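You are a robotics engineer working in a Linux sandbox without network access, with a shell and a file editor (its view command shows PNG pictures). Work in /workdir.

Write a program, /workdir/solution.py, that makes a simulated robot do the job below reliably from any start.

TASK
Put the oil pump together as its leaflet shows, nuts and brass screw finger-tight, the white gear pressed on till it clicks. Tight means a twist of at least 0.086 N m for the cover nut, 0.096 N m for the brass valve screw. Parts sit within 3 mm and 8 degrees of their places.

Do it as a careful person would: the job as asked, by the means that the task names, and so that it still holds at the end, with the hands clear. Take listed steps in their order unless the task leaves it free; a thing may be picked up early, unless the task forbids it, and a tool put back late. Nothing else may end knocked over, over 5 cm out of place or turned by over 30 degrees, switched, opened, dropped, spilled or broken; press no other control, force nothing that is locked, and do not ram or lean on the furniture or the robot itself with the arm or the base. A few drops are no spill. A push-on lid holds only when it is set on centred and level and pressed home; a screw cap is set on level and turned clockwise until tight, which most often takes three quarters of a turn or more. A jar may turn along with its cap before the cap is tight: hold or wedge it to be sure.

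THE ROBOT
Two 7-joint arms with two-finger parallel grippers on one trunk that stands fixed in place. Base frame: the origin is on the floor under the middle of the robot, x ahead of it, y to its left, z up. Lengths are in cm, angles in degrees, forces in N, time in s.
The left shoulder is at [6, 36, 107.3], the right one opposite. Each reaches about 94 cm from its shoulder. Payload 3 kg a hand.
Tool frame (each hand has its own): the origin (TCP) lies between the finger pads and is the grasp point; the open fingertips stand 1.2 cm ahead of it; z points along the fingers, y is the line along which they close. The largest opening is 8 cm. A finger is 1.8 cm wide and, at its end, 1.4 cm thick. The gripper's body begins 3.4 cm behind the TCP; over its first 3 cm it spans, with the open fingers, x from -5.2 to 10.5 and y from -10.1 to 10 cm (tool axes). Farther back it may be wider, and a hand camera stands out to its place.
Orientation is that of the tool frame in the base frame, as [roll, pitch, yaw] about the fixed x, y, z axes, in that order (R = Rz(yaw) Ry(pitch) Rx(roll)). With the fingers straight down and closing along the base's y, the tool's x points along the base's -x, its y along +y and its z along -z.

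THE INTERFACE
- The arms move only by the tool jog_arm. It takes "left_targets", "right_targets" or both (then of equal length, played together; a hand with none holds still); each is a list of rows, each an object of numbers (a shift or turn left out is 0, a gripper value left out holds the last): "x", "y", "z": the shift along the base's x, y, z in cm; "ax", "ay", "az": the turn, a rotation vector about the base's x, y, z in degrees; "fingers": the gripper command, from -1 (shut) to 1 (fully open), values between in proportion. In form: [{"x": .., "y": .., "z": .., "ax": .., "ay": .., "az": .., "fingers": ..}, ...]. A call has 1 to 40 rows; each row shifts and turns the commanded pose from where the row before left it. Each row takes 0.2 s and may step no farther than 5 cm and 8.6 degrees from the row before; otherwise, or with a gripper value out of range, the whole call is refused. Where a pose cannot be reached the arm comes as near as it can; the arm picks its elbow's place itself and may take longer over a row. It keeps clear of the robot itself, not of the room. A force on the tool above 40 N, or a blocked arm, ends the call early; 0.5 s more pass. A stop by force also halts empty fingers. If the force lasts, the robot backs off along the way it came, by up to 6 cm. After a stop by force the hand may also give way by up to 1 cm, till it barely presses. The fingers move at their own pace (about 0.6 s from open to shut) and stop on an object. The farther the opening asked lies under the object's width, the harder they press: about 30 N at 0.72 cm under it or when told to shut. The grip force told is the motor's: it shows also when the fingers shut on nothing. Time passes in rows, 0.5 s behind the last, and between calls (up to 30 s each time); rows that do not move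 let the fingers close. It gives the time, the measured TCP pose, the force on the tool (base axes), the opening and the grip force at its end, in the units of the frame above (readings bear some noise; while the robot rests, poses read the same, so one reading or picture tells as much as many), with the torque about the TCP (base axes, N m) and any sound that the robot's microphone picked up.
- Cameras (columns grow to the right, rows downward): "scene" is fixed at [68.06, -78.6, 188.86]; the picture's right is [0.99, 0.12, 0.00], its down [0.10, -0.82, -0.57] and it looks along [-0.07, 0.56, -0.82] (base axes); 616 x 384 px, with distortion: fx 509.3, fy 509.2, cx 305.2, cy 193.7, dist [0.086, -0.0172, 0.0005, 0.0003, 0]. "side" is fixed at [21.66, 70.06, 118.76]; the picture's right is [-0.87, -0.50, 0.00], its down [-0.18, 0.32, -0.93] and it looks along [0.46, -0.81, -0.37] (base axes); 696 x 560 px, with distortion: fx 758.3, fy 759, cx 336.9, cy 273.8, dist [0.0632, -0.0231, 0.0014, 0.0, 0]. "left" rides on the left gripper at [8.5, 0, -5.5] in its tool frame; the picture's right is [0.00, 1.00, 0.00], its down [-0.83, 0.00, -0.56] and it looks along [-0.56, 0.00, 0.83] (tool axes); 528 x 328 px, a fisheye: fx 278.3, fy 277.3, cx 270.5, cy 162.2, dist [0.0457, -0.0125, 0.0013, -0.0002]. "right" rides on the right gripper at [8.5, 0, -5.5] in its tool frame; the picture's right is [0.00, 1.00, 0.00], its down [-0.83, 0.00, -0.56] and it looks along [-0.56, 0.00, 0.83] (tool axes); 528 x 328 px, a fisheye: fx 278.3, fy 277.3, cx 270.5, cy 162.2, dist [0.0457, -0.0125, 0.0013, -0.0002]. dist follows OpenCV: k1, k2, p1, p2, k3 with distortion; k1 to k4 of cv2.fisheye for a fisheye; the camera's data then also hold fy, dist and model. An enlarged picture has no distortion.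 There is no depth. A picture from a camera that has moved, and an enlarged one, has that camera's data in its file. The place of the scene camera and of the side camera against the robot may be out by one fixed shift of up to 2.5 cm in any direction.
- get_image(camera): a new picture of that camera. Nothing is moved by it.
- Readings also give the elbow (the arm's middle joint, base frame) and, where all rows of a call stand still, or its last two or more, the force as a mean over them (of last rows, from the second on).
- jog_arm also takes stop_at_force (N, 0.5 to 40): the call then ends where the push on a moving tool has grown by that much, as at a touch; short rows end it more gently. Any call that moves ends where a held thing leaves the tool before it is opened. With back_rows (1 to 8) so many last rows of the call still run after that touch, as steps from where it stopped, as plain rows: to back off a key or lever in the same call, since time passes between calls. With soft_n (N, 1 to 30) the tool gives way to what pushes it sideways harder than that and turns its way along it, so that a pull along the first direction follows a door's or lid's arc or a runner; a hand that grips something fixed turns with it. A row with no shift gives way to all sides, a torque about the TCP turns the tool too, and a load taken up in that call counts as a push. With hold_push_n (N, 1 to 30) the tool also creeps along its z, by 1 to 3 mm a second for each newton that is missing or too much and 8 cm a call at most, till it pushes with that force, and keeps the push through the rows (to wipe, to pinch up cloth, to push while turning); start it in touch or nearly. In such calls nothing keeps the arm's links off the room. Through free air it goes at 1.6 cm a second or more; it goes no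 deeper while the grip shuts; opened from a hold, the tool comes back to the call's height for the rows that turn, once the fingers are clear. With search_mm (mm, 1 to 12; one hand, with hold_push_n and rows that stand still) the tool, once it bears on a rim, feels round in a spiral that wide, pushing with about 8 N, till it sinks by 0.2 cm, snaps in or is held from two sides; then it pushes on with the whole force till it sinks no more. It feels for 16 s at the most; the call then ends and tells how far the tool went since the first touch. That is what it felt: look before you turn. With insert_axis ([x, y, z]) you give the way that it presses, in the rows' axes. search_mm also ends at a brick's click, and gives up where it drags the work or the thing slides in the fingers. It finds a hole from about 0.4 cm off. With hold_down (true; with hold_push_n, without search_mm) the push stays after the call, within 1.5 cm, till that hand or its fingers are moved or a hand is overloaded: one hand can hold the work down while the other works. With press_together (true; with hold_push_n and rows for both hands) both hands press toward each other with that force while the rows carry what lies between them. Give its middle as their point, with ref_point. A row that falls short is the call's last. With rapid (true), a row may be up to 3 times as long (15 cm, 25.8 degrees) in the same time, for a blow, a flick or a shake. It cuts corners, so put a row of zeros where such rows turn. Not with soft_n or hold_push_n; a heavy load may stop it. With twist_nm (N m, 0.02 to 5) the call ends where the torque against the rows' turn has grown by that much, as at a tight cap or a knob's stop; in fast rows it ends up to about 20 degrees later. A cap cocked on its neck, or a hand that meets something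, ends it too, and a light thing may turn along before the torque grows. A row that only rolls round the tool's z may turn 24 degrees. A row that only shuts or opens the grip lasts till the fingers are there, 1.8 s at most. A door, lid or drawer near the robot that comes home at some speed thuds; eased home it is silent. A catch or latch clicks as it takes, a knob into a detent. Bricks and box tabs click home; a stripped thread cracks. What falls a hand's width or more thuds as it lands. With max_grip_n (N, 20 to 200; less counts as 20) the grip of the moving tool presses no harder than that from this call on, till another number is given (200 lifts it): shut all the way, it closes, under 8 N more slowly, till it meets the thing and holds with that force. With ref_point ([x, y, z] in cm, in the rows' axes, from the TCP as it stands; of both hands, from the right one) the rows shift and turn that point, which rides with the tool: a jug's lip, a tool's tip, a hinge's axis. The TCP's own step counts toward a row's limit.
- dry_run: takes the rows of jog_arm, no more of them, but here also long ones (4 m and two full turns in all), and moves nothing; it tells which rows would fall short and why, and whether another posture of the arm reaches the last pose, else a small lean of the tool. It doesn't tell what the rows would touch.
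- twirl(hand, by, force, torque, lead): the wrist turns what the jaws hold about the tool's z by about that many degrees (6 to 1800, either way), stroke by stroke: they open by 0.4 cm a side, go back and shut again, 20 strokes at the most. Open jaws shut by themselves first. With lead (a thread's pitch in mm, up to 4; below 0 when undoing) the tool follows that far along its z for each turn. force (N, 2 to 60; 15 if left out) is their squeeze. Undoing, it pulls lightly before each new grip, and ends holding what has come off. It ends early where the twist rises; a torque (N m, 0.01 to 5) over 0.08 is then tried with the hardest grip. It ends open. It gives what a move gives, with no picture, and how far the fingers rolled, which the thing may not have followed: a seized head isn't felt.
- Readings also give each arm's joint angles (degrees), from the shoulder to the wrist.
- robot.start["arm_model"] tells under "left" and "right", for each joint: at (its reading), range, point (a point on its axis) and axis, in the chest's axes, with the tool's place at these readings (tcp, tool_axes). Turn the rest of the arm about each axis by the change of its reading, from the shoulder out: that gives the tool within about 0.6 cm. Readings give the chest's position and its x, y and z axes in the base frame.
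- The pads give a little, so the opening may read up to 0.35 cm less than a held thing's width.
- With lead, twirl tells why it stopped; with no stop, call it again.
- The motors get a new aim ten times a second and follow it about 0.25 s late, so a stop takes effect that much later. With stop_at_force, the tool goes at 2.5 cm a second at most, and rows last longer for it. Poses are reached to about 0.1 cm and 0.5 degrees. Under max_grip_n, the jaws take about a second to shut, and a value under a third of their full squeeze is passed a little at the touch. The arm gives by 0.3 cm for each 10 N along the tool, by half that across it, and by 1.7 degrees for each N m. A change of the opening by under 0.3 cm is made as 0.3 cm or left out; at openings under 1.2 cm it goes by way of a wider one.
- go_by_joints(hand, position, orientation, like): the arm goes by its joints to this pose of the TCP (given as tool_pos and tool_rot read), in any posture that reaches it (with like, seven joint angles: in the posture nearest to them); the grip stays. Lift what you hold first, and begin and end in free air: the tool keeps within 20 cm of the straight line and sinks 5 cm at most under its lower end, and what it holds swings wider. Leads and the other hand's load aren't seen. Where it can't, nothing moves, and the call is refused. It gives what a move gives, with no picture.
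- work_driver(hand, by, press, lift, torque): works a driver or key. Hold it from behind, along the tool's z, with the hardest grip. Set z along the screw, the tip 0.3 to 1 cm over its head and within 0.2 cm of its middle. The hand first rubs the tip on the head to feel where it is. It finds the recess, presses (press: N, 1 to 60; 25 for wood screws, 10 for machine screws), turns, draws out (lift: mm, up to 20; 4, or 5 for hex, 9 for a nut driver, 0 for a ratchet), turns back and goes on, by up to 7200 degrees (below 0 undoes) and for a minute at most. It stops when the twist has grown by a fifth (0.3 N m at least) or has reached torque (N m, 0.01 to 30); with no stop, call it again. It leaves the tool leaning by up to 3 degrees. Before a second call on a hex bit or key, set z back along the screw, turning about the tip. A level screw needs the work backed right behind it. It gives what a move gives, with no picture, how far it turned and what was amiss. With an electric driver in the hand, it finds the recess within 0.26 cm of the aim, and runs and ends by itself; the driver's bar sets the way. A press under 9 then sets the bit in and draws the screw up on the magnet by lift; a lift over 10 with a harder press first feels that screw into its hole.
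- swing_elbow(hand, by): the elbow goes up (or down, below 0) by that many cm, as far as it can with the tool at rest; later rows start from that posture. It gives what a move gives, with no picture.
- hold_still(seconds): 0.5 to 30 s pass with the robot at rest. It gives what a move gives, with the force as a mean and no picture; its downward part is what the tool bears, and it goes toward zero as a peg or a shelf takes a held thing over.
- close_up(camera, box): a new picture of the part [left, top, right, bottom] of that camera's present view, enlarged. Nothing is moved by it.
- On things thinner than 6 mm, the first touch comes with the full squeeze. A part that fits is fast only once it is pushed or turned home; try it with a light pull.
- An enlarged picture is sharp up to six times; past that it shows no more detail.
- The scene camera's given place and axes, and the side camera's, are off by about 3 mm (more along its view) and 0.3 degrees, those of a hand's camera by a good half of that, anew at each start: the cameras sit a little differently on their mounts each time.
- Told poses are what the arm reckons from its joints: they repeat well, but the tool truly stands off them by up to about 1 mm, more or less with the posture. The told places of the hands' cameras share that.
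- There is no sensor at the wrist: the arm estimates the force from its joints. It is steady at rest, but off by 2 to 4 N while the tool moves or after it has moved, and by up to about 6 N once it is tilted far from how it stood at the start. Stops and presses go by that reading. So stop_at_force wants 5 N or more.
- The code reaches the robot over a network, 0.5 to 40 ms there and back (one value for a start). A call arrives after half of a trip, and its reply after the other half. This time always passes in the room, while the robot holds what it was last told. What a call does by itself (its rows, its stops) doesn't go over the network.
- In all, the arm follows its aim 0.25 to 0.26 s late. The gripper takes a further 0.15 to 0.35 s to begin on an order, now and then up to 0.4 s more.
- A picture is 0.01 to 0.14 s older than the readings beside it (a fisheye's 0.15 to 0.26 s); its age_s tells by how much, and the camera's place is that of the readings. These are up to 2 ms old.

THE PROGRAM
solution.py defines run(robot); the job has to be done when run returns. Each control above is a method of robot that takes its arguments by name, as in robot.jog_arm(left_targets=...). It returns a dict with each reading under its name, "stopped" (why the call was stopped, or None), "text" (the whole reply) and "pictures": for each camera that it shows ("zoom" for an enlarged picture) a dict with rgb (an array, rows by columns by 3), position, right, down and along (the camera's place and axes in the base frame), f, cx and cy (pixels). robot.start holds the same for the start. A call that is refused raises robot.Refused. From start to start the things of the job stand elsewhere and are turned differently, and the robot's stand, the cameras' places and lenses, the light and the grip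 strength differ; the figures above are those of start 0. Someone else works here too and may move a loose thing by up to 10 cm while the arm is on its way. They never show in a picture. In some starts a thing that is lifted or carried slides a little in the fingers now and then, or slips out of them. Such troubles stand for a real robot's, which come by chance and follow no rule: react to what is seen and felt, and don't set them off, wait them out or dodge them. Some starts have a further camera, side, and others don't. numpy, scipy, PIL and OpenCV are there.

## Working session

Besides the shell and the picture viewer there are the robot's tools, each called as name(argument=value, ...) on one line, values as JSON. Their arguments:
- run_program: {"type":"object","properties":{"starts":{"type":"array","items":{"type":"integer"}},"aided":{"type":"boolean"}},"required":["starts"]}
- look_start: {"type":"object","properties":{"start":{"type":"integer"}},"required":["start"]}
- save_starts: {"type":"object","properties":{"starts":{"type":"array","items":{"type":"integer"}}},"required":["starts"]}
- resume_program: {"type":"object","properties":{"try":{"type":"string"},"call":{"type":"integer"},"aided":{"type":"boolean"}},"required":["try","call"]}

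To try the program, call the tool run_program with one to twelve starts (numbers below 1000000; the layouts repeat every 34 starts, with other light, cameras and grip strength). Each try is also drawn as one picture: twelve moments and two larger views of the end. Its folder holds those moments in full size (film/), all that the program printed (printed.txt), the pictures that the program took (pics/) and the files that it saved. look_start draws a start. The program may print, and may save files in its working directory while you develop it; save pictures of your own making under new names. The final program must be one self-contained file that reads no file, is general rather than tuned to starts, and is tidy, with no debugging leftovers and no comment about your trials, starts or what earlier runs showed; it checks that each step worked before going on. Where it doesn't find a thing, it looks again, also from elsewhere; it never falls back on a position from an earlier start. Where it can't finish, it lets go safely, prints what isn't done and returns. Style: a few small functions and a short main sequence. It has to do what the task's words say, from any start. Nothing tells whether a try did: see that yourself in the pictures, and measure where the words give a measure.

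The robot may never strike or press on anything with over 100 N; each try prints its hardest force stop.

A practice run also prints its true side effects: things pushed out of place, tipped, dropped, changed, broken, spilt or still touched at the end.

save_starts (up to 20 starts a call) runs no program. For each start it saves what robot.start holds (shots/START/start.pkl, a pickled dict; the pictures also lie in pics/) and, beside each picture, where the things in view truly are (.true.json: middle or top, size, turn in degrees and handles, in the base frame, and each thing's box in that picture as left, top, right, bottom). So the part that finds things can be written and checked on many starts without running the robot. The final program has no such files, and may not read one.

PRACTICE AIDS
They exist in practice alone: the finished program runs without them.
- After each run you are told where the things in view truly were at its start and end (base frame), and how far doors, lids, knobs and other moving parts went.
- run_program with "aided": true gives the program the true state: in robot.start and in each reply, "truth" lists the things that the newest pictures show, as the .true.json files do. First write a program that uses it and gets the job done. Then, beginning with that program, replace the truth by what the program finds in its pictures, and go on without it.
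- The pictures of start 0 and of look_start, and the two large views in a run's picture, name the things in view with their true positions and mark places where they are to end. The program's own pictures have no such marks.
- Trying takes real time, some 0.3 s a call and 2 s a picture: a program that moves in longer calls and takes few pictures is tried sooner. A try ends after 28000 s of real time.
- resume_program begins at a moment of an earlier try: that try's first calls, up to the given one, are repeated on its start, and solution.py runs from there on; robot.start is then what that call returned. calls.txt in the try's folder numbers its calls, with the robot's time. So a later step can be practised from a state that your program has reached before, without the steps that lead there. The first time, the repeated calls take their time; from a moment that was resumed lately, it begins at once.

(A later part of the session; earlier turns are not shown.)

```bash
cd /workdir && cat src/c_parts.py src/c2_list.py src/d_motion.py
```

```text
# ---------------------------------------------------------------- the pump's parts (origin: the middle of the foot)

TABLE, MAT = 74., 75.2
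POCKET, VALVE, STUDS = (0, .256), (0, -5.), ((-3.6, 0), (3.6, 0))
FLOOR, FLANGE, TOWER, STUD_TOP, SHAFT_TOP = 2.6, 4.02, 5.85, 6.1, 7.45
FLANGE_OUTLINE = hull((0, 0, 2.8), *[(x, -POCKET[1], 1) for x, _ in STUDS])
TEETH = np.interp(np.abs(wrap(np.arange(360), 15)), (2.3, 5.8), (2.5, 2.15))

BODY = Shape(Prism(FLANGE_OUTLINE, 2.55, FLANGE, (0, .06), POCKET), Prism(FLANGE_OUTLINE, 1.2, 2.55, at=POCKET),
             Prism(disc(4.29), FLOOR, FLANGE, (0, .05), POCKET, hole=True), Prism(disc(.8), 1.3, FLOOR, hole=True),
             *[Prism(disc(.76), FLANGE, STUD_TOP, at=stud) for stud in STUDS],
             Prism(disc(2.4), 1.2, TOWER, (0, .06), VALVE), Prism(disc(1.28), 1.3, TOWER, (0, .1), VALVE, hole=True),
             Prism(slab(1.6, 1.7), 1.2, 3, at=(0, -3.2)), Prism(slab(11.2, 14.6, .8), 0, 1.2, (0, .05), (0, -.8)),
             *[Prism(polygon(6, 1), 1.2, 1.72, at=bolt) for bolt in product((-4.3, 4.3), (-6.8, 5.2))])
OUTER = Shape(Prism(disc(4.2), 0, 1.4, (.04, .04)), Prism(lobed(5, 1.52, .217, -.007), 0, 1.4, (.04, .04), hole=True))
INNER = Shape(Prism(lobed(4, 1.2, .218), 0, 1.4, (.04, .04)), Prism(polygon(4, .89), 0, 1.4, (.04, .04), hole=True),
              spacing=.07)
SHAFT = Shape(Prism(disc(.77), 0, 1.52), Prism(polygon(4, .75), 1.52, 2.93), Prism(disc(1.19), 2.93, 4.85, (.08, .08)),
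              Prism(disc(1), 4.85, 6.25, (0, .1)), spacing=.05)
HOLDER = Shape(Prism(disc(2.6), 0, 1, (0, .03)), Prism(disc(1.04), 0, 1, hole=True))
COVER = Shape(Prism(hull((0, 0, 2.7), *[(x, y, 1) for x, y in STUDS]), 0, .9, (.06, .06)),
              Prism(disc(2.4), .9, 1.7, (0, .05)), Prism(disc(1.29), 0, 1.7, (0, .05), hole=True),
              *[Prism(disc(.88), 0, .9, (0, .06), stud, hole=True) for stud in STUDS])
NUT = Shape(Prism(disc(1.7), 0, .2, (.04, .04)), Prism(polygon(6, 1.3), .2, 1.11, (.05, .06)),
            Prism(disc(.86), 0, 1.11, (.04, .06), hole=True), spacing=.05)
GEAR = Shape(Prism(TEETH, 0, .85), Prism(disc(2.3), .85, 1.38, (0, .04)),
             Prism(disc(1.06), 0, 1.38, (.04, .04), hole=True))
PLUNGER = Shape(Prism(disc(1.2), 0, 1.8, (.1, .1)), spacing=.04)
SPRING = Shape(Prism(disc(1.2), 0, 1.9), Prism(disc(.93), 0, 1.9, hole=True), spacing=.04)
SCREW = Shape(Prism(disc(1.25), 0, .53), Prism(disc(2.1), .53, .73, (.04, .04)),
              Prism(polygon(6, 1.9), .73, 1.85, (.087, .087)), spacing=.05)

PAD = Shape(Prism(slab(20, 62, .3), TABLE - MAT, 0), spacing=.3)
EASEL = Shape(*[Prism(slab(19.3 - .577 * z, 42), z, z + 1.4, at=(9.65 + .289 * z, 0)) for z in range(26)], spacing=5)
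PRINT = Shape(lines=np.array([((u, y), (v, w)) for u, v, y, w in
                              [(0, 20, y, y) for y in (-21, -10.1, 0, 10.1, 21)] +
                              [(u, u, -20, 20) for u in (0, 9.55, 18.4)] +
                              [(1.4, 8, y, y) for y in (-10.5, -19.5)] + [(u, u, -10.7, -19.3) for u in (1.2, 8.1)]])
              @ [[.5, 0, .866], [0, 1, 0]] + (0, 0, .4), spacing=.3)


@dataclass(eq=False)
class Part:
    name: str
    shape: Shape
    period: int                # the turn after which it looks the same; 0 if round
    seat: tuple                # where its foot belongs, in the body's frame
    key: int                   # its heading there, where that matters
    mouth: float               # the height of its foot where it meets its close fit
    entered: float             # the height of its foot when it has been put in
    holds: tuple               # how far down on it the fingertips may reach and its width there, the best first
    flats: int = 0             # the turn from one pair of faces to the next; 0 if it is held by a round part
    waist: float = .7          # where it is held when it lies on its side
    grip: int = 200
    pitch: float = 0
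    two_way: bool = False      # either end may be up; such parts drop home by themselves
    tint: str = None
    pose: np.ndarray = None    # as last seen; once fitted, in the body's frame
    view: View = None          # the picture that it was last seen in
    fitted: bool = False
    clicked: bool = False

    @property
    def sinks(self):
        """Whether it ends deep in the valve's bore."""
        return self.shape in (PLUNGER, SPRING)

    @property
    def steady(self):
        """The tilt from which it surely falls back onto its foot."""
        return .62 * np.degrees(np.arctan2(self.shape.prisms[0].radii.min(), self.shape.middle[2]))

    @property
    def down(self):
        """Whether, being in its place, it was last seen on its seat; the gear has to have been heard."""
        if self.shape is GEAR:
            return self.clicked
        return self.sinks or self.pose[2, 3] < self.seat[2] + (.1 if self.pitch else .3)

    def alike(self, T, near):
        """Of all poses in which the part looks as it does in T, the one nearest to another."""
        flips = [np.eye(4)] + [pose(2 * self.shape.middle[2] * UP, (180, 0, 0))] * self.two_way
        return min((T @ flip @ spin(a) for flip in flips for a in range(0, 360, self.period or 2)),
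                   key=lambda C: apart(C, near))


def leaflet():
    """The parts in the order of the leaflet's steps."""
    relief = dict(key=None, mouth=TOWER, entered=TOWER - .8, holds=((1, 1.2), (1.35, 1.2)), waist=.9, grip=20)
    return [
        Part('outer rotor', OUTER, 72, (*POCKET, FLOOR), -90, FLANGE, FLANGE - .45, ((.65, 4.2),), two_way=True),
        Part('inner rotor', INNER, 90, (0, 0, FLOOR), 0, FLANGE, FLANGE - .45, ((.65, 2.3),), 90, two_way=True,
             tint='brass'),
        Part('shaft', SHAFT, 90, (0, 0, 1.2), 0, FLANGE, 1.2, ((5.1, 1),), waist=5.5),
        Part('cover', COVER, 180, (0, 0, FLANGE), 0, STUD_TOP, FLANGE, ((1.02, 2.4),)),
        *[Part('cover nut', NUT, 60, (*stud, 4.91), None, STUD_TOP, 5.65, ((.35, 1.3),), 60, .2, pitch=.125)
          for stud in STUDS],
        Part('drive gear', GEAR, 15, (0, 0, 6.08), None, SHAFT_TOP, 6.3, ((.25, 5), (.95, 2.3))),
        Part('relief plunger', PLUNGER, 0, (*VALVE, 1.4), **relief, two_way=True),
        Part('relief spring', SPRING, 0, (*VALVE, 3.2), **relief, two_way=True, tint='blue'),
        Part('valve screw', SCREW, 60, (*VALVE, 5.28), None, TOWER, 5.78, ((.98, 1.9), (1.3, 1.9)), 60, 1.2, 22, .125,
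             tint='brass')]


# ---------------------------------------------------------------- the hands

DOWN = pose(turn=(0, 180, 0))
CAMERA = np.array([[0, -.827, -.5622, 8.5], [1, 0, 0, 0], [0, -.5622, .827, -5.52], [0, 0, 0, 1]])
TIP = 1.15
FINGER_LINES = np.array([((.66, .15, 1.125), (.66, 1.3, 1.125)), ((.87, .95, -.5), (.87, .95, .65)),
                         ((-.8, .83, -.58), (.8, .83, -.58)), ((-.87, .1, -.57), (-.87, .7, -.57)),
                         ((.87, 1.435, -.5), (.87, 1.435, .65))])


class Trouble(Exception):
    """A step did not go as it should."""


def tool_at(point, yaw, lean=0):
    """The tool pointing down. At yaw 0 its camera is on the robot's side; lean tips the fingers away from it."""
    return pose(point) @ spin(yaw) @ DOWN @ pose(turn=(0, -lean, 0))


def viewpoint(eye, yaw=0, lean=-5):
    """The tool's pose that has its camera at the eye."""
    return tool_at(eye, yaw, lean) @ pose(-CAMERA[:3, 3])


def glide(A, B, step):
    """Tool poses from A (left out) to B, a step apart, whose yaw never goes round by the back."""
    def numbers(T):
        yaw = heading(T @ DOWN)
        return np.r_[T[:3, 3], turn_between(spin(yaw) @ DOWN, T), yaw]
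    start, change = numbers(A), numbers(B) - numbers(A)
    count = int(max(np.linalg.norm(change[:3]) / step, (np.linalg.norm(change[3:6]) + abs(change[6])) / 8)) + 1
    return [pose(n[:3], n[3:6]) @ spin(n[6]) @ DOWN for n in np.linspace(start, start + change, count + 1)[1:]]


def jaws(width):
    """The fingers at this opening and the palm, as far as they hide things from the hand's camera."""
    return Shape(*[Prism(slab(1.8, thick), z0, z1, at=(0, side * (width + thick) / 2)) for side in (1, -1)
                   for thick, z0, z1 in ((1.45, -.6, TIP), (2.1, -2, -.6), (2.8, -3.4, -2))],
                 Prism(slab(4.2, 20), -5, -3.3), spacing=.5)


class Hand:
    def __init__(self, robot, side):
        self.robot, self.side, self.sign = robot, side, 1 if side == 'left' else -1
        self.rest()
        self.aim, self.mount = self.pose, CAMERA
        self.lens = robot.get_image(camera=side)['pictures'][side]
        self.shoulder, self.home = np.array((6, 36 * self.sign, 107.3)), tool_at((42, 45 * self.sign, 105), 0)

    def take(self, reply):
        at, angles, self.width = (reply[f'{self.side}_{name}'] for name in ('tool_pos', 'tool_rot', 'gripper_width'))
        self.pose = pose(at, Rotation.from_euler('xyz', angles, True).as_rotvec(True))
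        self.reply = reply

    def spare(self, tools):
        """By how much the arm could stretch beyond these poses; below zero also where the wrist can't turn so."""
        out = tools[..., :3, 3] - 20.7 * tools[..., :3, 2] - self.shoulder
        along = (out * tools[..., :3, 2]).sum(-1)
        spare = 71.9 - np.hypot(along, np.sqrt((out ** 2).sum(-1) - along ** 2) - 8.8)
        yaw = heading(tools @ DOWN)
        roll = self.sign * (yaw - np.degrees(np.arctan2(out[..., 1], out[..., 0])))
        return np.where((roll > -170) & (roll < 108) & (np.abs(yaw) < 170), spare, -9)

    def jog(self, rows, **options):
        self.take(self.robot.jog_arm(**{self.side + '_targets': rows}, **options))
        return not self.reply['stopped']

    def rest(self):
        self.take(self.robot.hold_still(seconds=.5))

    def raise_elbow(self):
        """Keeps the elbow from drifting round, move by move, till a joint is at its end."""
        if abs(self.reply[f'{self.side}_joint angles'][2]) > 22:
            self.take(self.robot.swing_elbow(hand=self.side, by=20))
            self.aim = self.pose

    def move(self, *stops, step=3, free=True, opening=None, **options):
        """Sets the fingers to the opening, goes by way of the stops and tells whether nothing stopped it. In free air
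        it starts from where it is and comes to rest; in touch it starts from where it was told to be."""
        path = [self.pose if free else self.aim]
        for stop in stops:
            path += glide(path[-1], stop, step)
        path += path[-1:] * 2 * free
        rows = [dict(zip(('x', 'y', 'z', 'ax', 'ay', 'az'), np.r_[B[:3, 3] - A[:3, 3], turn_between(A, B)].tolist()))
                for A, B in zip(path, path[1:])]
        if opening is not None:
            rows.insert(0, {'fingers': min(opening, 8) / 4 - 1})
        done = all(self.jog(rows[first:first + 40], **options) for first in range(0, len(rows), 40))
        self.aim = path[-1] if done else self.pose
        return done

    def go(self, *stops, **options):
        """A move that nothing should stop."""
        if not self.move(*stops, **options):
            raise Trouble(f'the {self.side} hand was stopped: {self.reply["stopped"]}')

    def fingers(self, opening, **options):
        self.move(free=False, opening=opening, **options)

    def settle(self, goal, within):
        """Goes to a nearby pose exactly. The arm moves in whole millimetres, so each try comes in from above."""
        for _ in range(4):
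            miss = self.pose[:3, 3] - goal[:3, 3]
            if np.hypot(*miss[:2]) < within and abs(miss[2]) < .1 and np.linalg.norm(turn_between(self.pose, goal)) < .6:
                break
            self.go(*[raised(goal, .3)] * bool(miss[2] < .25), goal, step=.8)
        if apart(self.pose, goal) > .3:
            raise Trouble(f'the {self.side} hand falls short of its goal')
        self.aim = self.pose

    def look(self, point, radius, covers=()):
        """An enlarged picture of what lies within the radius of the point."""
        camera, lens = self.pose @ self.mount, self.lens
        p = carry(inv(camera), point)
        off = np.arctan2(np.hypot(*p[:2]), p[2])
        middle = (lens['cx'], lens['cy']) + lens['f'] * off * (1 + lens['dist'][0] * off ** 2) * unit(p[:2])
        half = max(lens['f'] * radius / np.linalg.norm(p), 44)
        size = np.array(lens['rgb'].shape[1::-1])
        box = np.r_[(middle - half).clip(0, size - 30), (middle + half).clip(30, size)].astype(int).tolist()
        picture = self.robot.close_up(camera=self.side, box=box)['pictures']['zoom']
        return View(picture, camera, [(jaws(self.width), self.pose), *covers])

    def calibrate(self):
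        """Finds how the camera really sits, from where it sees the open fingers."""
        views = [self.look(carry(self.pose, (0, side * 4.7, .3)), 2.2) for side in (-1, 1)]
        lines = [(line + (0, self.width / 2, 0)) * (1, side, 1) for line in FINGER_LINES for side in (1, -1)]
        for view in views:
            view.covers = []
        guesses = [self.pose @ pose(shift) for shift in product(np.linspace(-.45, .45, 4), repeat=3)]
        seen = best_fit(Shape(lines=lines, spacing=.03), guesses, views, (.25, .25, .25, .2, .2, .2), .15, self.pose)[1]
        self.mount = inv(seen) @ self.pose @ self.mount
```

```bash
cd /workdir && cat src/e_bench.py src/f_plan.py
```

```text
# ---------------------------------------------------------------- what is where on the bench

FLAT = (.5, .5, .03, .2, .2, 8)
LYING = (.3, .3, .03, 3, 3, 3)
LOOSE = (.3, .3, .3, 12, 12, 12)


def lay(shape, T, view, level):
    """Shifts the shape along the line of sight till its lowest point is at that level."""
    middle, low = carry(T, shape.middle), carry(T, shape.rims[:, :3])[:, 2].min()
    return pose(view.point(view.pixels(middle), middle[2] + level - low) - middle) @ T


def attitudes(part, tipped):
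    """The ways that the part may be turned: standing, or else tipped in any direction."""
    if not tipped:
        return [spin(a) for a in range(0, part.period or 1, 6)]
    return [spin(toward) @ pose(turn=(0, down, 0)) @ spin(a) for down in range(15, 91 if part.two_way else 181, 15)
            for toward in np.linspace(0, 360, int(22 * np.sin(np.radians(down))) + 1, endpoint=False)
            for a in range(0, part.period or 1, 15)]


class Bench:
    def __init__(self):
        self.parts, self.fixtures = leaflet(), []
        self.mat = self.body = self.easel = None
        self.first = None    # where the body was first seen

    def locate(self, view):
        """Finds the green mat, the pump's body on it and the leaflet behind it; tells whether all are in sight."""
        points = lattice(np.arange(35, 105, .25), np.arange(-70, 70, .25), MAT)[:, :, 0]
        r, g, b = np.moveaxis(cv2.blur(view.sample(view.rgb, points), (3, 3)) + 1., 2, 0)
        green = cv2.morphologyEx(np.uint8((g > 1.2 * r) & (g > 1.1 * b)), cv2.MORPH_OPEN, np.ones((3, 3)))
        _, labels, stats, _ = cv2.connectedComponentsWithStats(green)
        stats[0, cv2.CC_STAT_AREA] = 0
        region = points[labels == stats[:, cv2.CC_STAT_AREA].argmax()]
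        middle, _, angle = cv2.minAreaRect(np.float32(region[:, :2]))
        slack = (1, 1, *FLAT[2:])
        mat_seen, mat = best_fit(PAD, [pose((*middle, MAT), (0, 0, wrap(angle, 90)))], [view], slack, .6)
        covered = PAD.contains(carry(inv(mat), points.reshape(-1, 3)), .1).reshape(green.shape) & (green == 0)
        widest = points.reshape(-1, 3)[cv2.distanceTransform(np.uint8(covered), cv2.DIST_L2, 3).argmax()]
        guesses = search(BODY, [pose(widest) @ spin(a) for a in range(0, 360, 6)], view, 4, .3)
        body_seen, body = best_fit(BODY, guesses[:3], [view], slack, .4)
        guesses = [mat @ pose((11, y, TABLE - MAT), (0, 0, a)) for y in range(-12, 13, 4) for a in (-4, 0, 4)]
        easel_seen, easel = best_fit(PRINT, search(PRINT, guesses, view, 2.5, .3)[:3], [view], slack, .4)
        found = min(mat_seen, body_seen, easel_seen) > .3
        if found:
            self.mat, self.body, self.easel = mat, body, easel
            self.first = body[:3, 3] if self.first is None else self.first
        return found

    def place(self, part):
        return self.body @ part.pose if part.fitted else part.pose

    def things(self, *left_out):
        """The shapes and poses of all that is known; the mat, the leaflet and the body come first."""
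        return [(PAD, self.mat), (EASEL, self.easel), (BODY, self.body)] + self.fixtures + [
            (p.shape, self.place(p)) for p in self.parts if p.pose is not None and p not in left_out]

    def adjust(self, view):
        """Corrects the places of the mat and the leaflet by a closer picture."""
        covers = view.covers
        view.covers = [cover for cover in covers if cover[0] not in (PAD, EASEL)]
        self.mat, self.easel = (refine(shape, T, [view], (.4, .4, .01, .05, .05, .4), .25)
                                for shape, T in ((PAD, self.mat), (PRINT, self.easel)))
        view.covers = covers

    def pump(self, left_out=None):
        """The body and the parts that are in it, with their poses in its frame."""
        return [(BODY, np.eye(4))] + [(p.shape, p.pose) for p in self.parts if p.fitted and p is not left_out]

    def find_body(self, views, left_out=None, coarse=.2):
        """Fits the pump to a picture; to two from different places also in height."""
        members = self.pump(left_out)
        for view in views:
            view.covers = [(shape, T) for shape, T in view.covers
                           if not any(shape is s and apart(T, self.body @ C) < 1.5 for s, C in members)]
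        pump = Assembly(members)
        body = refine(pump, self.body, views, (.5, .5, .15 if views[1:] else .01, .2, .2, 3), coarse)
        body = refine(pump, body, views[:1], (.1, .1, .03, .2, .2, 1), .08)
        if agreement(pump, body, views[0]) < .4:
            raise Trouble('the pump body is not where it was')
        self.body = body

    def spots(self, view, near, span, on_pump):
        """The places between two y where the picture shows something that is not known yet, the clearest first."""
        points = carry(self.mat, lattice(np.arange(-12.4, 28, .2), np.arange(-48, 48, .2), .05)[:, :, 0])
        if on_pump:
            relief = Relief([(shape, self.body @ T) for shape, T in self.pump()])
            points[..., 2] = relief.height(points).clip(MAT) + .05
        level = cv2.morphologyEx(points[..., 2], cv2.MORPH_GRADIENT, np.ones((2, 2))) < .2
        bare = np.uint8(level & view.sees(points.reshape(-1, 3)).reshape(level.shape))
        bare = np.where(points[..., 2] > MAT + 2, cv2.erode(bare, np.ones((5, 5))), cv2.erode(bare, np.ones((9, 9))))
        strength = view.sample(view.corners(.35 * view.scale(near)), points) * bare
        peak = (strength == cv2.dilate(strength, np.ones((7, 7)))) & (strength > .2)
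        peak &= (points[..., 1] > span[0]) & (points[..., 1] < span[1])
        spots = []
        for point in points[peak][np.argsort(-strength[peak])]:
            if all(np.linalg.norm(point - other) > 2.1 for other in spots):
                spots.append(point)
        return spots[:24]

    def possible(self, part, T):
        """Whether the part could be there: on the table or the mat, and not inside anything."""
        middle, points = carry(T, part.shape.middle), carry(T, part.shape.rims[::5, :3])
        within = np.concatenate([middle + share * (points - middle) for share in (.9, .5)])
        inside = [shape.contains(carry(inv(C), within), -.25 if shape is PAD else 0).mean()
                  for shape, C in self.things(part) if shape not in (EASEL, HOLDER)]
        over_mat = PAD.contains(carry(inv(self.mat), [middle]) * (1, 1, 0), .3)[0]
        return max(inside) < .03 and (over_mat or points[:, 2].min() < MAT - .5)

    def match(self, part, view, spot, tipped):
        """How well the part fits what the picture shows near the spot, and in which pose."""
        shape, blur = part.shape, .06 + .02 * part.shape.size
        view.covers[1:] = self.things(part)
        levels = (TABLE, MAT) if spot[2] < MAT + .5 else (spot[2] - .05,)
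        poses = [lay(shape, pose(spot) @ R @ pose(-shape.middle), view, levels[-1]) for R in attitudes(part, tipped)]
        taken = [view.patch(p.shape, p.pose) for p in self.parts if p.pose is not None and not p.fitted and p is not part]
        taken += [view.patch(*fixture) for fixture in self.fixtures] + [view.outline(Assembly(self.pump()), self.body)]
        guesses = search(shape, poses, view, 1.5 + .45 * shape.size, blur, taken)
        fits = [(0, None)]
        for T, level in product(guesses[:10 if tipped else 2], levels):
            for slack in (LOOSE, LOOSE, LYING) if tipped else (FLAT,):
                T = refine(shape, lay(shape, T, view, level), [view], slack, 1.5 * blur if slack != LYING else .05)
                score = agreement(shape, T, view)
                if score < .2:
                    break
            if score > .3 and not tipped:
                score, T = best_fit(shape, [T], [view], FLAT, .04)
                if shape is SHAFT:
                    score = max(score - .12, (score + best_fit(HOLDER, [T], [view], FLAT)[0]) / 2)
            shown = view.sees(view.edges(shape, T, whole=True)[0]).mean()
            if shown > .45 and view.tint(shape, T) == part.tint and self.possible(part, T):
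                fits.append((score - .1 * (1 - shown), T))
        return max(fits, key=lambda fit: fit[0])

    def candidates(self, part, pictures, tipped):
        """The part's fits to close pictures of spots, each with its score and picture, the best first."""
        fits = []
        for view, spot in pictures:
            view.covers[1:] = self.things(part)
            if view.sees(spot[None])[0] and all(fit[0] < .65 for fit in fits):
                fits.append((*self.match(part, view, spot, tipped), view))
        return sorted((fit for fit in fits if fit[0] > .33), key=lambda fit: -fit[0])


# ---------------------------------------------------------------- choosing grasps that leave room for the hand

PLAY = .7    # how much wider than a part the fingers open
PALM = np.array([(x, y, z) for x, z in ((-2, -3.4), (0, -3.4), (2, -3.4), (-2.2, -7), (2.2, -7), (-3, -14), (3, -14))
                 for y in np.linspace(-10, 10, 14)] +
                [(x, y, z) for x, z in ((-5.2, -7.7), (-5.2, -4.2), (-3.5, -4.2)) for y in (-1.6, 0, 1.6)] +
                [(x, y, z) for x, z in ((6.9, -6.2), (8.2, -4.4), (9.4, -5.3), (10.5, -6.3)) for y in (-1.2, 0, 1.2)] +
                [(4, 0, -8.6), (5.5, 0, -7.8)] + [(*4.8 * ray, z) for ray in RAYS[::30] for z in range(-12, -30, -4)])
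OFFSETS = 0, -.35, .35, -.65, .65    # of the part from the middle of the pads


def finger_points(width):
    """Points on the fingers, from where they hold that width to where they have let it go."""
    layers = (TIP, .66, 1.4), (.65, .88, 1.44), (-.6, .88, 1.44), (-1.6, .9, 2.1), (-2.6, 1, 2.7)
    return np.array([(x, side * y, z) for z, half, thick in layers for x in np.linspace(-half, half, 4)
                     for y in np.linspace(width / 2, (width + PLAY) / 2 + thick, 4) for side in (1, -1)])


class Relief:
    """How high things stand at each place on the bench, in cells of a millimetre."""

    def __init__(self, things):
        self.origin = things[0][1][:2, 3] - (40, 70)
        heights = np.full((800, 1400), TABLE, np.float32)
        blocks = [carry(T, np.concatenate([np.c_[p.outline, np.full(360, z)] for z in (p.z0, p.z1)]))
                  for shape, T in things for p in shape.prisms if not p.hole]
        for block in sorted(blocks, key=lambda block: block[:, 2].max()):
            cv2.fillConvexPoly(heights, cv2.convexHull(np.stack(self.cells(block)[::-1], 1)), block[:, 2].max())
        self.heights = {0: heights}
        self.room = cv2.distanceTransform(np.uint8(np.abs(heights - MAT) < .3), cv2.DIST_L2, 3) / 10

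    def cells(self, points):
        return tuple(np.int32((points[..., k] - self.origin[k]) * 10 + .5).clip(0, n - 1)
                     for k, n in enumerate((800, 1400)))

    def height(self, points):
        return self.heights[0][self.cells(points)]

    def gap(self, points, mm):
        """How far the lowest of each set of points is above all that stands within so many millimetres."""
        if mm not in self.heights:
            kernel = cv2.getStructuringElement(cv2.MORPH_ELLIPSE, (2 * mm + 1, 2 * mm + 1))
            self.heights[mm] = cv2.dilate(self.heights[0], kernel)
        return (points[..., 2] - self.heights[mm][self.cells(points)]).min(-1)


def grip(hold, yaw, lean, offset=0, roll=0):
    """The tool's pose in the frame of a standing part, with the lowest edge of the fingertips at the hold."""
    height = hold + .66 * abs(np.sin(np.radians(lean))) + 2 * abs(np.sin(np.radians(roll)))
    return tool_at((0, 0, height), yaw, lean) @ pose(turn=(roll, 0, 0)) @ pose((offset, 0, -TIP))


def grasps(part):
    """Groups of tool poses in the part's frame, each with its width between the fingers and a cost for each pose."""
    across, _, along = np.ptp(part.shape.box, axis=0)
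    kinds = [(hold, width, part.flats or 10, 2 * rank) for rank, (hold, width) in enumerate(part.holds)]
    for hold, width, every, cost in kinds + [(part.holds[0][0], 1.2 * part.holds[0][1], 10, 7)] * bool(part.flats):
        ways = np.array(list(product(range(part.flats // 2, 360, every), range(-40, 41, 5), OFFSETS)))
        yield np.array([grip(hold, *way) for way in ways]), width, cost + 14 * ways[:, 2] ** 2
    if tilt(part.pose) > 35:
        level = np.degrees(np.arctan2(part.pose[2, 1], part.pose[2, 0]))
        ways = np.array(list(product((0, 180), (0, -12, 12), range(-180, 180, 5), (.15, .4, .7), OFFSETS)))
        yield (np.array([tool_at((0, 0, part.waist), level + side + roll, lean) @ pose((offset, 0, deep - TIP))
                         for side, roll, lean, deep, offset in ways]), across, 7 + np.abs(ways) @ (0, .2, 0, -4, 5))
        yield np.array([pose(part.shape.middle) @ spin(a) @ pose(turn=(90, 0, 0)) @ pose((0, 0, -.7))
                        for a in range(0, 360, 10)]), along, np.full(36, 8.)


@dataclass
class Plan:
    cost: float = np.inf
    hand: Hand = None
    grasp: np.ndarray = None   # the tool's pose in the part's frame
    width: float = 0
    goal: np.ndarray = None    # the part's pose: at its seat in the body's frame, or set down on the mat
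    direct: bool = False       # the goal is the seat


class Planner:
    """Weighs ways to handle one part. With whim, it strays from the best ones, so that a new try differs."""

    def __init__(self, bench, part, hands, whim=0):
        self.bench, self.part, self.hands, self.whim = bench, part, hands, whim
        self.relief, self.margin = Relief(bench.things(part)), 7

    def effort(self, tools, width):
        """For each hand, the cost of each of these poses; infinite where it has no room or can't reach."""
        fingers, gap = carry(tools, finger_points(width)), self.relief.gap
        cost = tilt(tools @ DOWN) / 10 + np.abs(heading(tools @ DOWN)) / 60 + 3 * (gap(fingers, 4) < .1)
        cost[(gap(fingers, 1) < .1) | (gap(carry(tools, PALM), self.margin) < self.margin / 18)] = np.inf
        spare = np.array([hand.spare(tools) for hand in self.hands])
        return cost + np.where(spare > self.margin / 10, 8 / (1 + spare.clip(0)), np.inf) + self.whim * np.random.rand(*spare.shape)

    def allows(self, plan):
        """Whether the grasp still has room, now that the part has been seen better."""
        self.margin = 2
        return np.isfinite(self.effort(self.part.pose @ plan.grasp[None], plan.width)[self.hands.index(plan.hand), 0])

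    def seats(self, tools, width):
        """The ways to put the part in: the grasps that they suit, the part's poses, and the costs."""
        part = self.part
        for angle in range(0, 360, 10) if part.key is None else range(part.key, part.key + 360, part.period):
            seat = pose(part.seat) @ spin(angle)
            entered = self.bench.body @ raised(seat, part.entered - part.seat[2])
            costs = [self.effort(entered @ spin(-turn) @ tools, width) for turn in ((0, 30) if part.pitch else (0,))]
            yield np.arange(len(tools)), np.tile(seat, (len(tools), 1, 1)), np.max(costs, 0)

    def free_places(self):
        """The two places on each half of the mat where the part has the most room."""
        places = []
        for side, rows in product((1, -1), ((10, 13, 16), (19, 22, 25))):
            points = carry(self.bench.mat, lattice((-6, -4, -2, 0), np.array(rows) * side, 0).reshape(-1, 3))
            room = self.relief.room[self.relief.cells(points)]
            if room.max() > self.part.shape.size / 2 + 1:
                places.append(points[room.argmax()])
        return places

    def rests(self, tools, width):
        """The ways to set the part down: upright if it can be, else lying with its top toward the robot."""
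        shape, steady = self.part.shape, self.part.steady
        for place, yaw, lean in product(self.free_places(), range(-135, 136, 45), range(-45, 36, 10)):
            poses = tool_at((0, 0, 0), yaw, lean) @ inv(tools)
            off = np.minimum(tilt(poses), 180 - tilt(poses)) if self.part.two_way else tilt(poses)
            which = np.flatnonzero((off < steady) | (np.abs(off - 90) < 16))
            if len(which):
                poses, off = poses[which], off[which]
                poses[:, :3, 3] += place - carry(poses, [shape.middle])[:, 0]
                poses[:, 2, 3] += MAT - carry(poses, shape.rims[::4, :3])[..., 2].min(1)
                lying = 40 + np.abs(off - 90) / 5 + 10 * poses[:, 0, 2]
                yield which, poses, self.effort(poses @ tools[which], width) + np.where(off < steady, 5 * off / steady, lying)

    def cheapest(self, groups, direct):
        best = Plan()
        for tools, width, costs in groups:
            hopeful = costs.min(0) < best.cost
            tools, costs = tools[hopeful], costs[:, hopeful]
            for which, goals, more in (self.seats if direct else self.rests)(tools, width) if len(tools) else ():
                total = costs[:, which] + more
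                h, k = np.unravel_index(total.argmin(), total.shape)
                if total[h, k] < best.cost:
                    best = Plan(total[h, k], self.hands[h], tools[which[k]], width, goals[k], direct)
        return best

    def fetch(self):
        """A grasp that takes the part to its seat or, failing that, to a better place on the mat."""
        for self.margin in (7, 3):
            groups = []
            for tools, width, costs in grasps(self.part):
                costs = costs + self.effort(self.part.pose @ tools, width)
                usable = np.isfinite(costs).any(0)
                if usable.any() and width + PLAY < 8:
                    groups.append((tools[usable], width, costs[:, usable]))
            plan = self.cheapest(groups, True)
            if not plan.hand or (plan.cost > 15 and tilt(self.part.pose) > 35):
                plan = min(plan, self.cheapest(groups, False), key=lambda plan: plan.cost)
            if plan.hand:
                return plan
        raise Trouble(f'there is no way to take the {self.part.name}')

    def strokes(self):
        """A hand, its grasp (at yaw 0) and the yaws between which it can turn a nut or screw."""
        yaws, best = np.arange(165, -166, -5), (np.inf,)
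        turns = pose(carry(self.bench.body, self.part.seat)) @ np.array([spin(yaw) for yaw in yaws])
        for (rank, (hold, width)), lean, roll in product(enumerate(self.part.holds), range(-10, 36, 5), (0, -3, 3)):
            grasp = pose((.018 * lean, 0, 0)) @ grip(hold, 0, lean, 0, roll)    # with both ends of the flats on the pads
            costs = self.effort(turns @ grasp, width) + 4 * rank + abs(roll)
            for span, cost in ((140, 2), (80, 4), (65, 20)):
                worst = np.lib.stride_tricks.sliding_window_view(costs, span // 5 + 1, 1).max(2) + cost
                h, k = np.unravel_index(worst.argmin(), worst.shape)
                if worst[h, k] < best[0]:
                    best = worst[h, k], self.hands[h], grasp, yaws[k], yaws[k] - span
        if len(best) == 1:
            raise Trouble(f'there is no room to turn the {self.part.name}')
        return best[1:]
```

```bash
cd /workdir && sed -n 1,260p src/g_job.py
```

```text
# ---------------------------------------------------------------- moving about the bench and looking for the parts

class Scout:
    """Moves one hand at a time over the bench and keeps track of what is there."""

    def __init__(self, robot):
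        self.hands = [Hand(robot, side) for side in ('left', 'right')]
        self.hand, self.bench = self.hands[1], Bench()
        self.load = self.held = self.gripped = None    # the part in the hand, its pose there and its width
        self.tries, self.mishaps = 0, (Trouble, robot.Refused)
        for hand in self.hands:
            hand.fingers(8)
            hand.move(hand.home, step=4.5)
            hand.calibrate()

    def planner(self, part):
        return Planner(self.bench, part, self.hands, whim=self.tries)

    def use(self, hand):
        if hand is not self.hand:
            self.travel(self.hand.home)
            self.hand = hand

    def travel(self, goal):
        """Goes up, across and down, no higher than it takes to clear everything."""
        hand = self.hand
        path = np.array([hand.pose] + glide(hand.pose, goal, 2))
        if self.bench.mat is not None:
            points = [PALM, finger_points(hand.width)]
            if self.load:
                points.append(carry(self.held, self.load.shape.rims[::5, :3]))
            gaps = Relief(self.bench.things(self.load)).gap(carry(path, np.concatenate(points)), 12)
            z = np.maximum(path[:, 2, 3], maximum_filter1d(path[:, 2, 3] + 1.2 - gaps, 3))
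            path[:, 2, 3] = np.minimum(np.maximum.accumulate(z), np.maximum.accumulate(z[::-1])[::-1])
        if apart(path[0], hand.pose) > .1:
            hand.go(path[0], step=1.5)
        hand.go(*path[1:], *[goal] * bool(apart(path[-1], goal) > .1))
        hand.raise_elbow()
        if apart(hand.pose, goal) > .5:
            raise Trouble(f'the {hand.side} hand falls short of its goal')

    def approach(self, part, tools, width, above=0, costs=0):
        """Brings a hand, opened for this width, above the handiest of these poses near the part. Gives that pose."""
        costs = costs + self.planner(part).effort(tools, width) + [[2 * (hand is not self.hand)] for hand in self.hands]
        h, k = np.unravel_index(costs.argmin(), costs.shape)
        if np.isinf(costs[h, k]):
            raise Trouble(f'there is no way to get at the {part.name}')
        self.use(self.hands[h])
        self.hand.fingers(width + PLAY)
        self.travel(raised(tools[k], above))
        return tools[k]

    def look(self, point, radius, *left_out):
        return self.hand.look(point, radius, self.bench.things(self.load, *left_out))

    def scan(self, aside, back=0):
        """A picture of a stretch of the bench from above its front edge, and the point in its middle."""
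        tool, middle = viewpoint(carry(self.bench.mat, (back - 11, aside, 25))), carry(self.bench.mat, (2, aside, 0))
        self.use(max(self.hands, key=lambda hand: hand.spare(tool)))
        self.hand.fingers(8)
        self.travel(pose((min(self.hand.spare(tool) - 2, 0) * 1.3, 0, 0)) @ tool)
        return self.look(middle, 18), middle

    def overview(self):
        """Finds the mat, the pump's body and the leaflet, first from afar and then from close by."""
        for y in (-6, 10, -22, 2):
            self.travel(viewpoint((40, y, 113), 0, 8))
            if self.bench.locate(self.hand.look((72, y, MAT), 45)):
                self.bench.adjust(self.scan(0)[0])
                return self.bench.find_body([self.look(self.bench.body[:3, 3], 10)], coarse=.5)
        raise Trouble('the mat, the pump body or the leaflet is not in sight')

    def survey(self):
        """Looks for all loose parts anew, from other places for each try and again if one is missing."""
        bench = self.bench
        loose = sorted((part for part in bench.parts if not part.fitted), key=lambda part: -part.shape.size)
        for part in loose:
            part.pose = None
            if part.shape is SHAFT:
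                bench.fixtures = []
        for attempt in (self.tries, self.tries + 1):
            back, aside = ((0, 0), (5, 4), (-5, -5), (9, -3))[attempt % 4]
            pictures = []
            for y in (-10, -30, 10, 30):
                view, middle = self.scan(aside + y, back)
                span = middle[1] + np.array((-30 if y == -30 else -12, 30 if y == 30 else 12))
                pictures += [(self.look(spot, 6), spot) for spot in bench.spots(view, middle, span, attempt > 0)]
            self.identify(loose, pictures)
            if all(part.pose is not None for part in loose):
                break

    def identify(self, loose, pictures):
        """Finds the loose parts. The plain plunger resembles a piece of almost anything, so it comes last."""
        for plain, tipped, part in product((False, True), (False, True), loose):
            if part.pose is None and (part.shape is PLUNGER) == plain:
                fits, least = self.bench.candidates(part, pictures, tipped), .36 if tipped else .55
                if tipped:
                    fits = sorted(fits + self.bench.candidates(part, pictures, False)[:1], key=lambda fit: -fit[0])
                for score, T, view in fits[:5]:
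                    if tipped:
                        score, T, view = self.second_look(part, T, view)
                    if score > least:
                        least, part.pose, part.view = score, T, view
                    if least > .55:
                        break
                if part.shape is SHAFT and part.pose is not None and tilt(part.pose) < 15:
                    self.bench.fixtures = [(HOLDER, part.pose)]

    def second_look(self, part, T, first):
        """Checks a doubtful fit from close by and from another side."""
        middle = carry(T, part.shape.middle)
        tools = np.array([tool_at(middle + (0, 0, up), yaw, lean)
                          for yaw, lean, up in product(range(-90, 91, 15), (-10, 0, 10, 20), (7, 12))])
        alike = unit(carry(tools, CAMERA[:3, 3:].T)[:, 0] - middle) @ unit(first.eye - middle)
        try:
            self.approach(part, tools, 7, costs=20 * np.abs(alike - .88) + (tools[:, 2, 3] - middle[2]) / 2)
        except Trouble:
            return 0, T, first
        view = self.look(middle, 3 + part.shape.size / 2, part)
        guesses = [pose(further * unit(middle - first.eye)) @ T for further in (0, -.6, .6, -1.2, 1.2)]
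        T = best_fit(part.shape, guesses, [first, view], LOOSE, .2)[1]
        return min(agreement(part.shape, T, v) for v in (first, view)) * self.bench.possible(part, T), T, view

    def inspect(self, part):
        """Finds the part again from where the hand is now; tells whether it lies as was thought."""
        old, shape = part.pose, part.shape
        spot = carry(old, shape.middle)
        view = self.look(spot, 2.5 + shape.size / 2, part)
        spot[2] = carry(old, shape.rims[:, :3])[:, 2].min() + .05
        self.bench.adjust(view)
        fits = [self.bench.match(part, view, spot, False)]
        if part.view:
            T = best_fit(shape, [old], [part.view, view], LOOSE if tilt(old) > 5 else FLAT, .2)[1]
            fits.append(((agreement(shape, T, view) + .15) * self.bench.possible(part, T), T))
        if max(score for score, _ in fits) < .5:
            fits.append(self.bench.match(part, view, spot, True))
        score, T = max(fits, key=lambda fit: fit[0])
        if score > .45 and shape is SHAFT and abs(askew := wrap(heading(T) - heading(self.bench.mat), 90)) < 12:
            T = T @ spin(-askew)    # its holder has it square to the mat; its mirror flats show little
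        part.pose, part.view = part.alike(T, old) if score > .45 else None, view
        if part.pose is None:
            raise Trouble(f'the {part.name} is not where it was')
        return apart(old, part.pose) < .8


# ---------------------------------------------------------------- handling the parts

class Fitter(Scout):
    def take(self, part):
        """Picks the part up, and gives the plan that the grasp was chosen for."""
        for _ in range(4):
            plan = self.planner(part).fetch()
            self.use(plan.hand)
            self.hand.fingers(plan.width + PLAY)
            self.travel(raised(part.pose @ plan.grasp, 4))
            if self.inspect(part) and self.planner(part).allows(plan):
                self.grasp(part, plan)
                return plan
        raise Trouble(f'the {part.name} does not stay where it is')

    def grasp(self, part, plan):
        hand, shape, tool = self.hand, part.shape, part.pose @ plan.grasp
        hand.go(raised(tool, 3), step=1)
        touched = not hand.move(tool, step=.4, stop_at_force=8) or hand.pose[2, 3] > tool[2, 3] + .12
        if touched:
            hand.go(raised(hand.pose, .1), free=False)
        if hand.pose[2, 3] > tool[2, 3] + .45:
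            raise Trouble(f'something is in the way of the {part.name}')
        view = self.look(carry(part.pose, shape.middle), 1.5 + shape.size / 2, part)
        rocking = .3 if tilt(part.pose) < 5 else 3
        T = best_fit(shape, [part.pose], [part.view, view], (.2, .2, .15, rocking, rocking, 3))[1]
        if best_fit(shape, [T], [view], (.05, .05, .05, 1, 1, 1), .05)[0] < .4:
            raise Trouble(f'the {part.name} is not between the fingers')
        tool = T @ plan.grasp
        hand.settle(raised(tool, touched * max(hand.pose[2, 3] - tool[2, 3], 0)), .1)
        hand.fingers(0, max_grip_n=part.grip)
        if not .68 * plan.width < hand.width < plan.width + .25:
            raise Trouble(f'the fingers did not close on the {part.name} as they should')
        self.load, self.held, self.gripped = part, inv(hand.pose) @ T, hand.width
        part.pose, part.view = T, None
        hand.go(raised(hand.pose, 2.5), step=1)

    def let_go(self):
        """Opens the fingers a little and rises clear."""
        self.load = None
        self.hand.go(raised(self.hand.pose, 3), step=1, opening=self.hand.width + PLAY)

    def lower(self, level):
        """Goes straight down to that level, and on after a touch while that gets it further. Gives what is left."""
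        hand = self.hand
        for _ in range(5):
            before = hand.pose[2, 3]
            if hand.move(raised(hand.pose, level - before), step=.12, stop_at_force=6) or before - hand.pose[2, 3] < .06:
                break
        return hand.pose[2, 3] - level

    def stir(self):
        """Goes round a small circle with a light push, to get off a rim."""
        pushed = raised(self.hand.pose, -.15)
        self.hand.move(pushed, *[pose((*.12 * ray, 0)) @ pushed for ray in RAYS[::45]], pushed, stop_at_force=15)

    def set_down(self, goal):
        part, hand = self.load, self.hand
        self.travel(raised(goal, 1.5) @ inv(self.held))
        self.lower(hand.pose[2, 3] - 1.5)
        T = hand.pose @ self.held
        upright = np.abs(T[2, 2]) > .7
        part.pose = pose((*carry(T, part.shape.middle)[:2], MAT), (0, 0, heading(T))) if upright else T
        self.let_go()

    def watch(self, earlier=()):
        """Sees how the part sits in the hand, and where the body is below it."""
        shape, hand, slack = self.load.shape, self.hand, (.15, .15, .01, 3, 1, 1)
        view = self.look((carry(self.bench.body, (*self.load.seat[:2], self.load.mouth)) + hand.pose[:3, 3]) / 2, 5.5)
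        fits = [best_fit(shape, [hand.pose @ self.held], [view], slack, .15, view.camera)]
        was, now = carry(hand.pose @ self.held, shape.middle), carry(fits[0][1], shape.middle)
        upward = UP - unit(now - view.eye) * unit(now - view.eye)[2]
        slide = (now - was) @ upward / max(upward @ upward, .1)
        if abs(slide) > .13:    # a shift in the picture may be a slide up or down in the fingers
            slid = pose(view.point(view.pixels(now), was[2] + slide) - now) @ fits[0][1]
            fits.append(best_fit(shape, [slid], [view], slack, .05, view.camera))
        score, T = max(fits, key=lambda fit: fit[0])
        if score < .35:
            raise Trouble(f'the {self.load.name} has slipped')
        self.held = inv(hand.pose) @ T
        view.covers.append((shape, T))
        self.bench.find_body([view, *earlier])
        return view

    def put_in(self, part, seat):
        """Lines the part up over its place by sight and lowers it in."""
        hand, bench = self.hand, self.bench

        def tool(height):
            return bench.body @ raised(seat, part.mouth + height - part.seat[2]) @ inv(self.held)

        for aside in (0, .1, -.1):
            self.travel(tool(3.5))
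            above = [self.watch()]
            for height in (1.7, .6):
                hand.go(tool(height), step=.4, stop_at_force=8)
                self.watch(above)
            hand.settle(pose(carry(spin(heading(hand.pose @ DOWN)), (aside, 0, 0))) @ tool(.25), .035)
            beyond = 0 if part.two_way else .3
            level = tool(part.entered - part.mouth - beyond)[2, 3]
            if self.lower(level) < beyond + .2:
                return
            self.stir()
            if self.lower(level) < beyond + .2:
                return
            hand.go(raised(hand.pose, 2), step=.5)
        raise Trouble(f'the {part.name} does not go in')

    def press(self, part):
        """Pushes the part on, a little more each time, till it clicks."""
        hand = self.hand
        for _ in range(14):
            stopped = not hand.move(raised(hand.aim, -.15), free=False)
```

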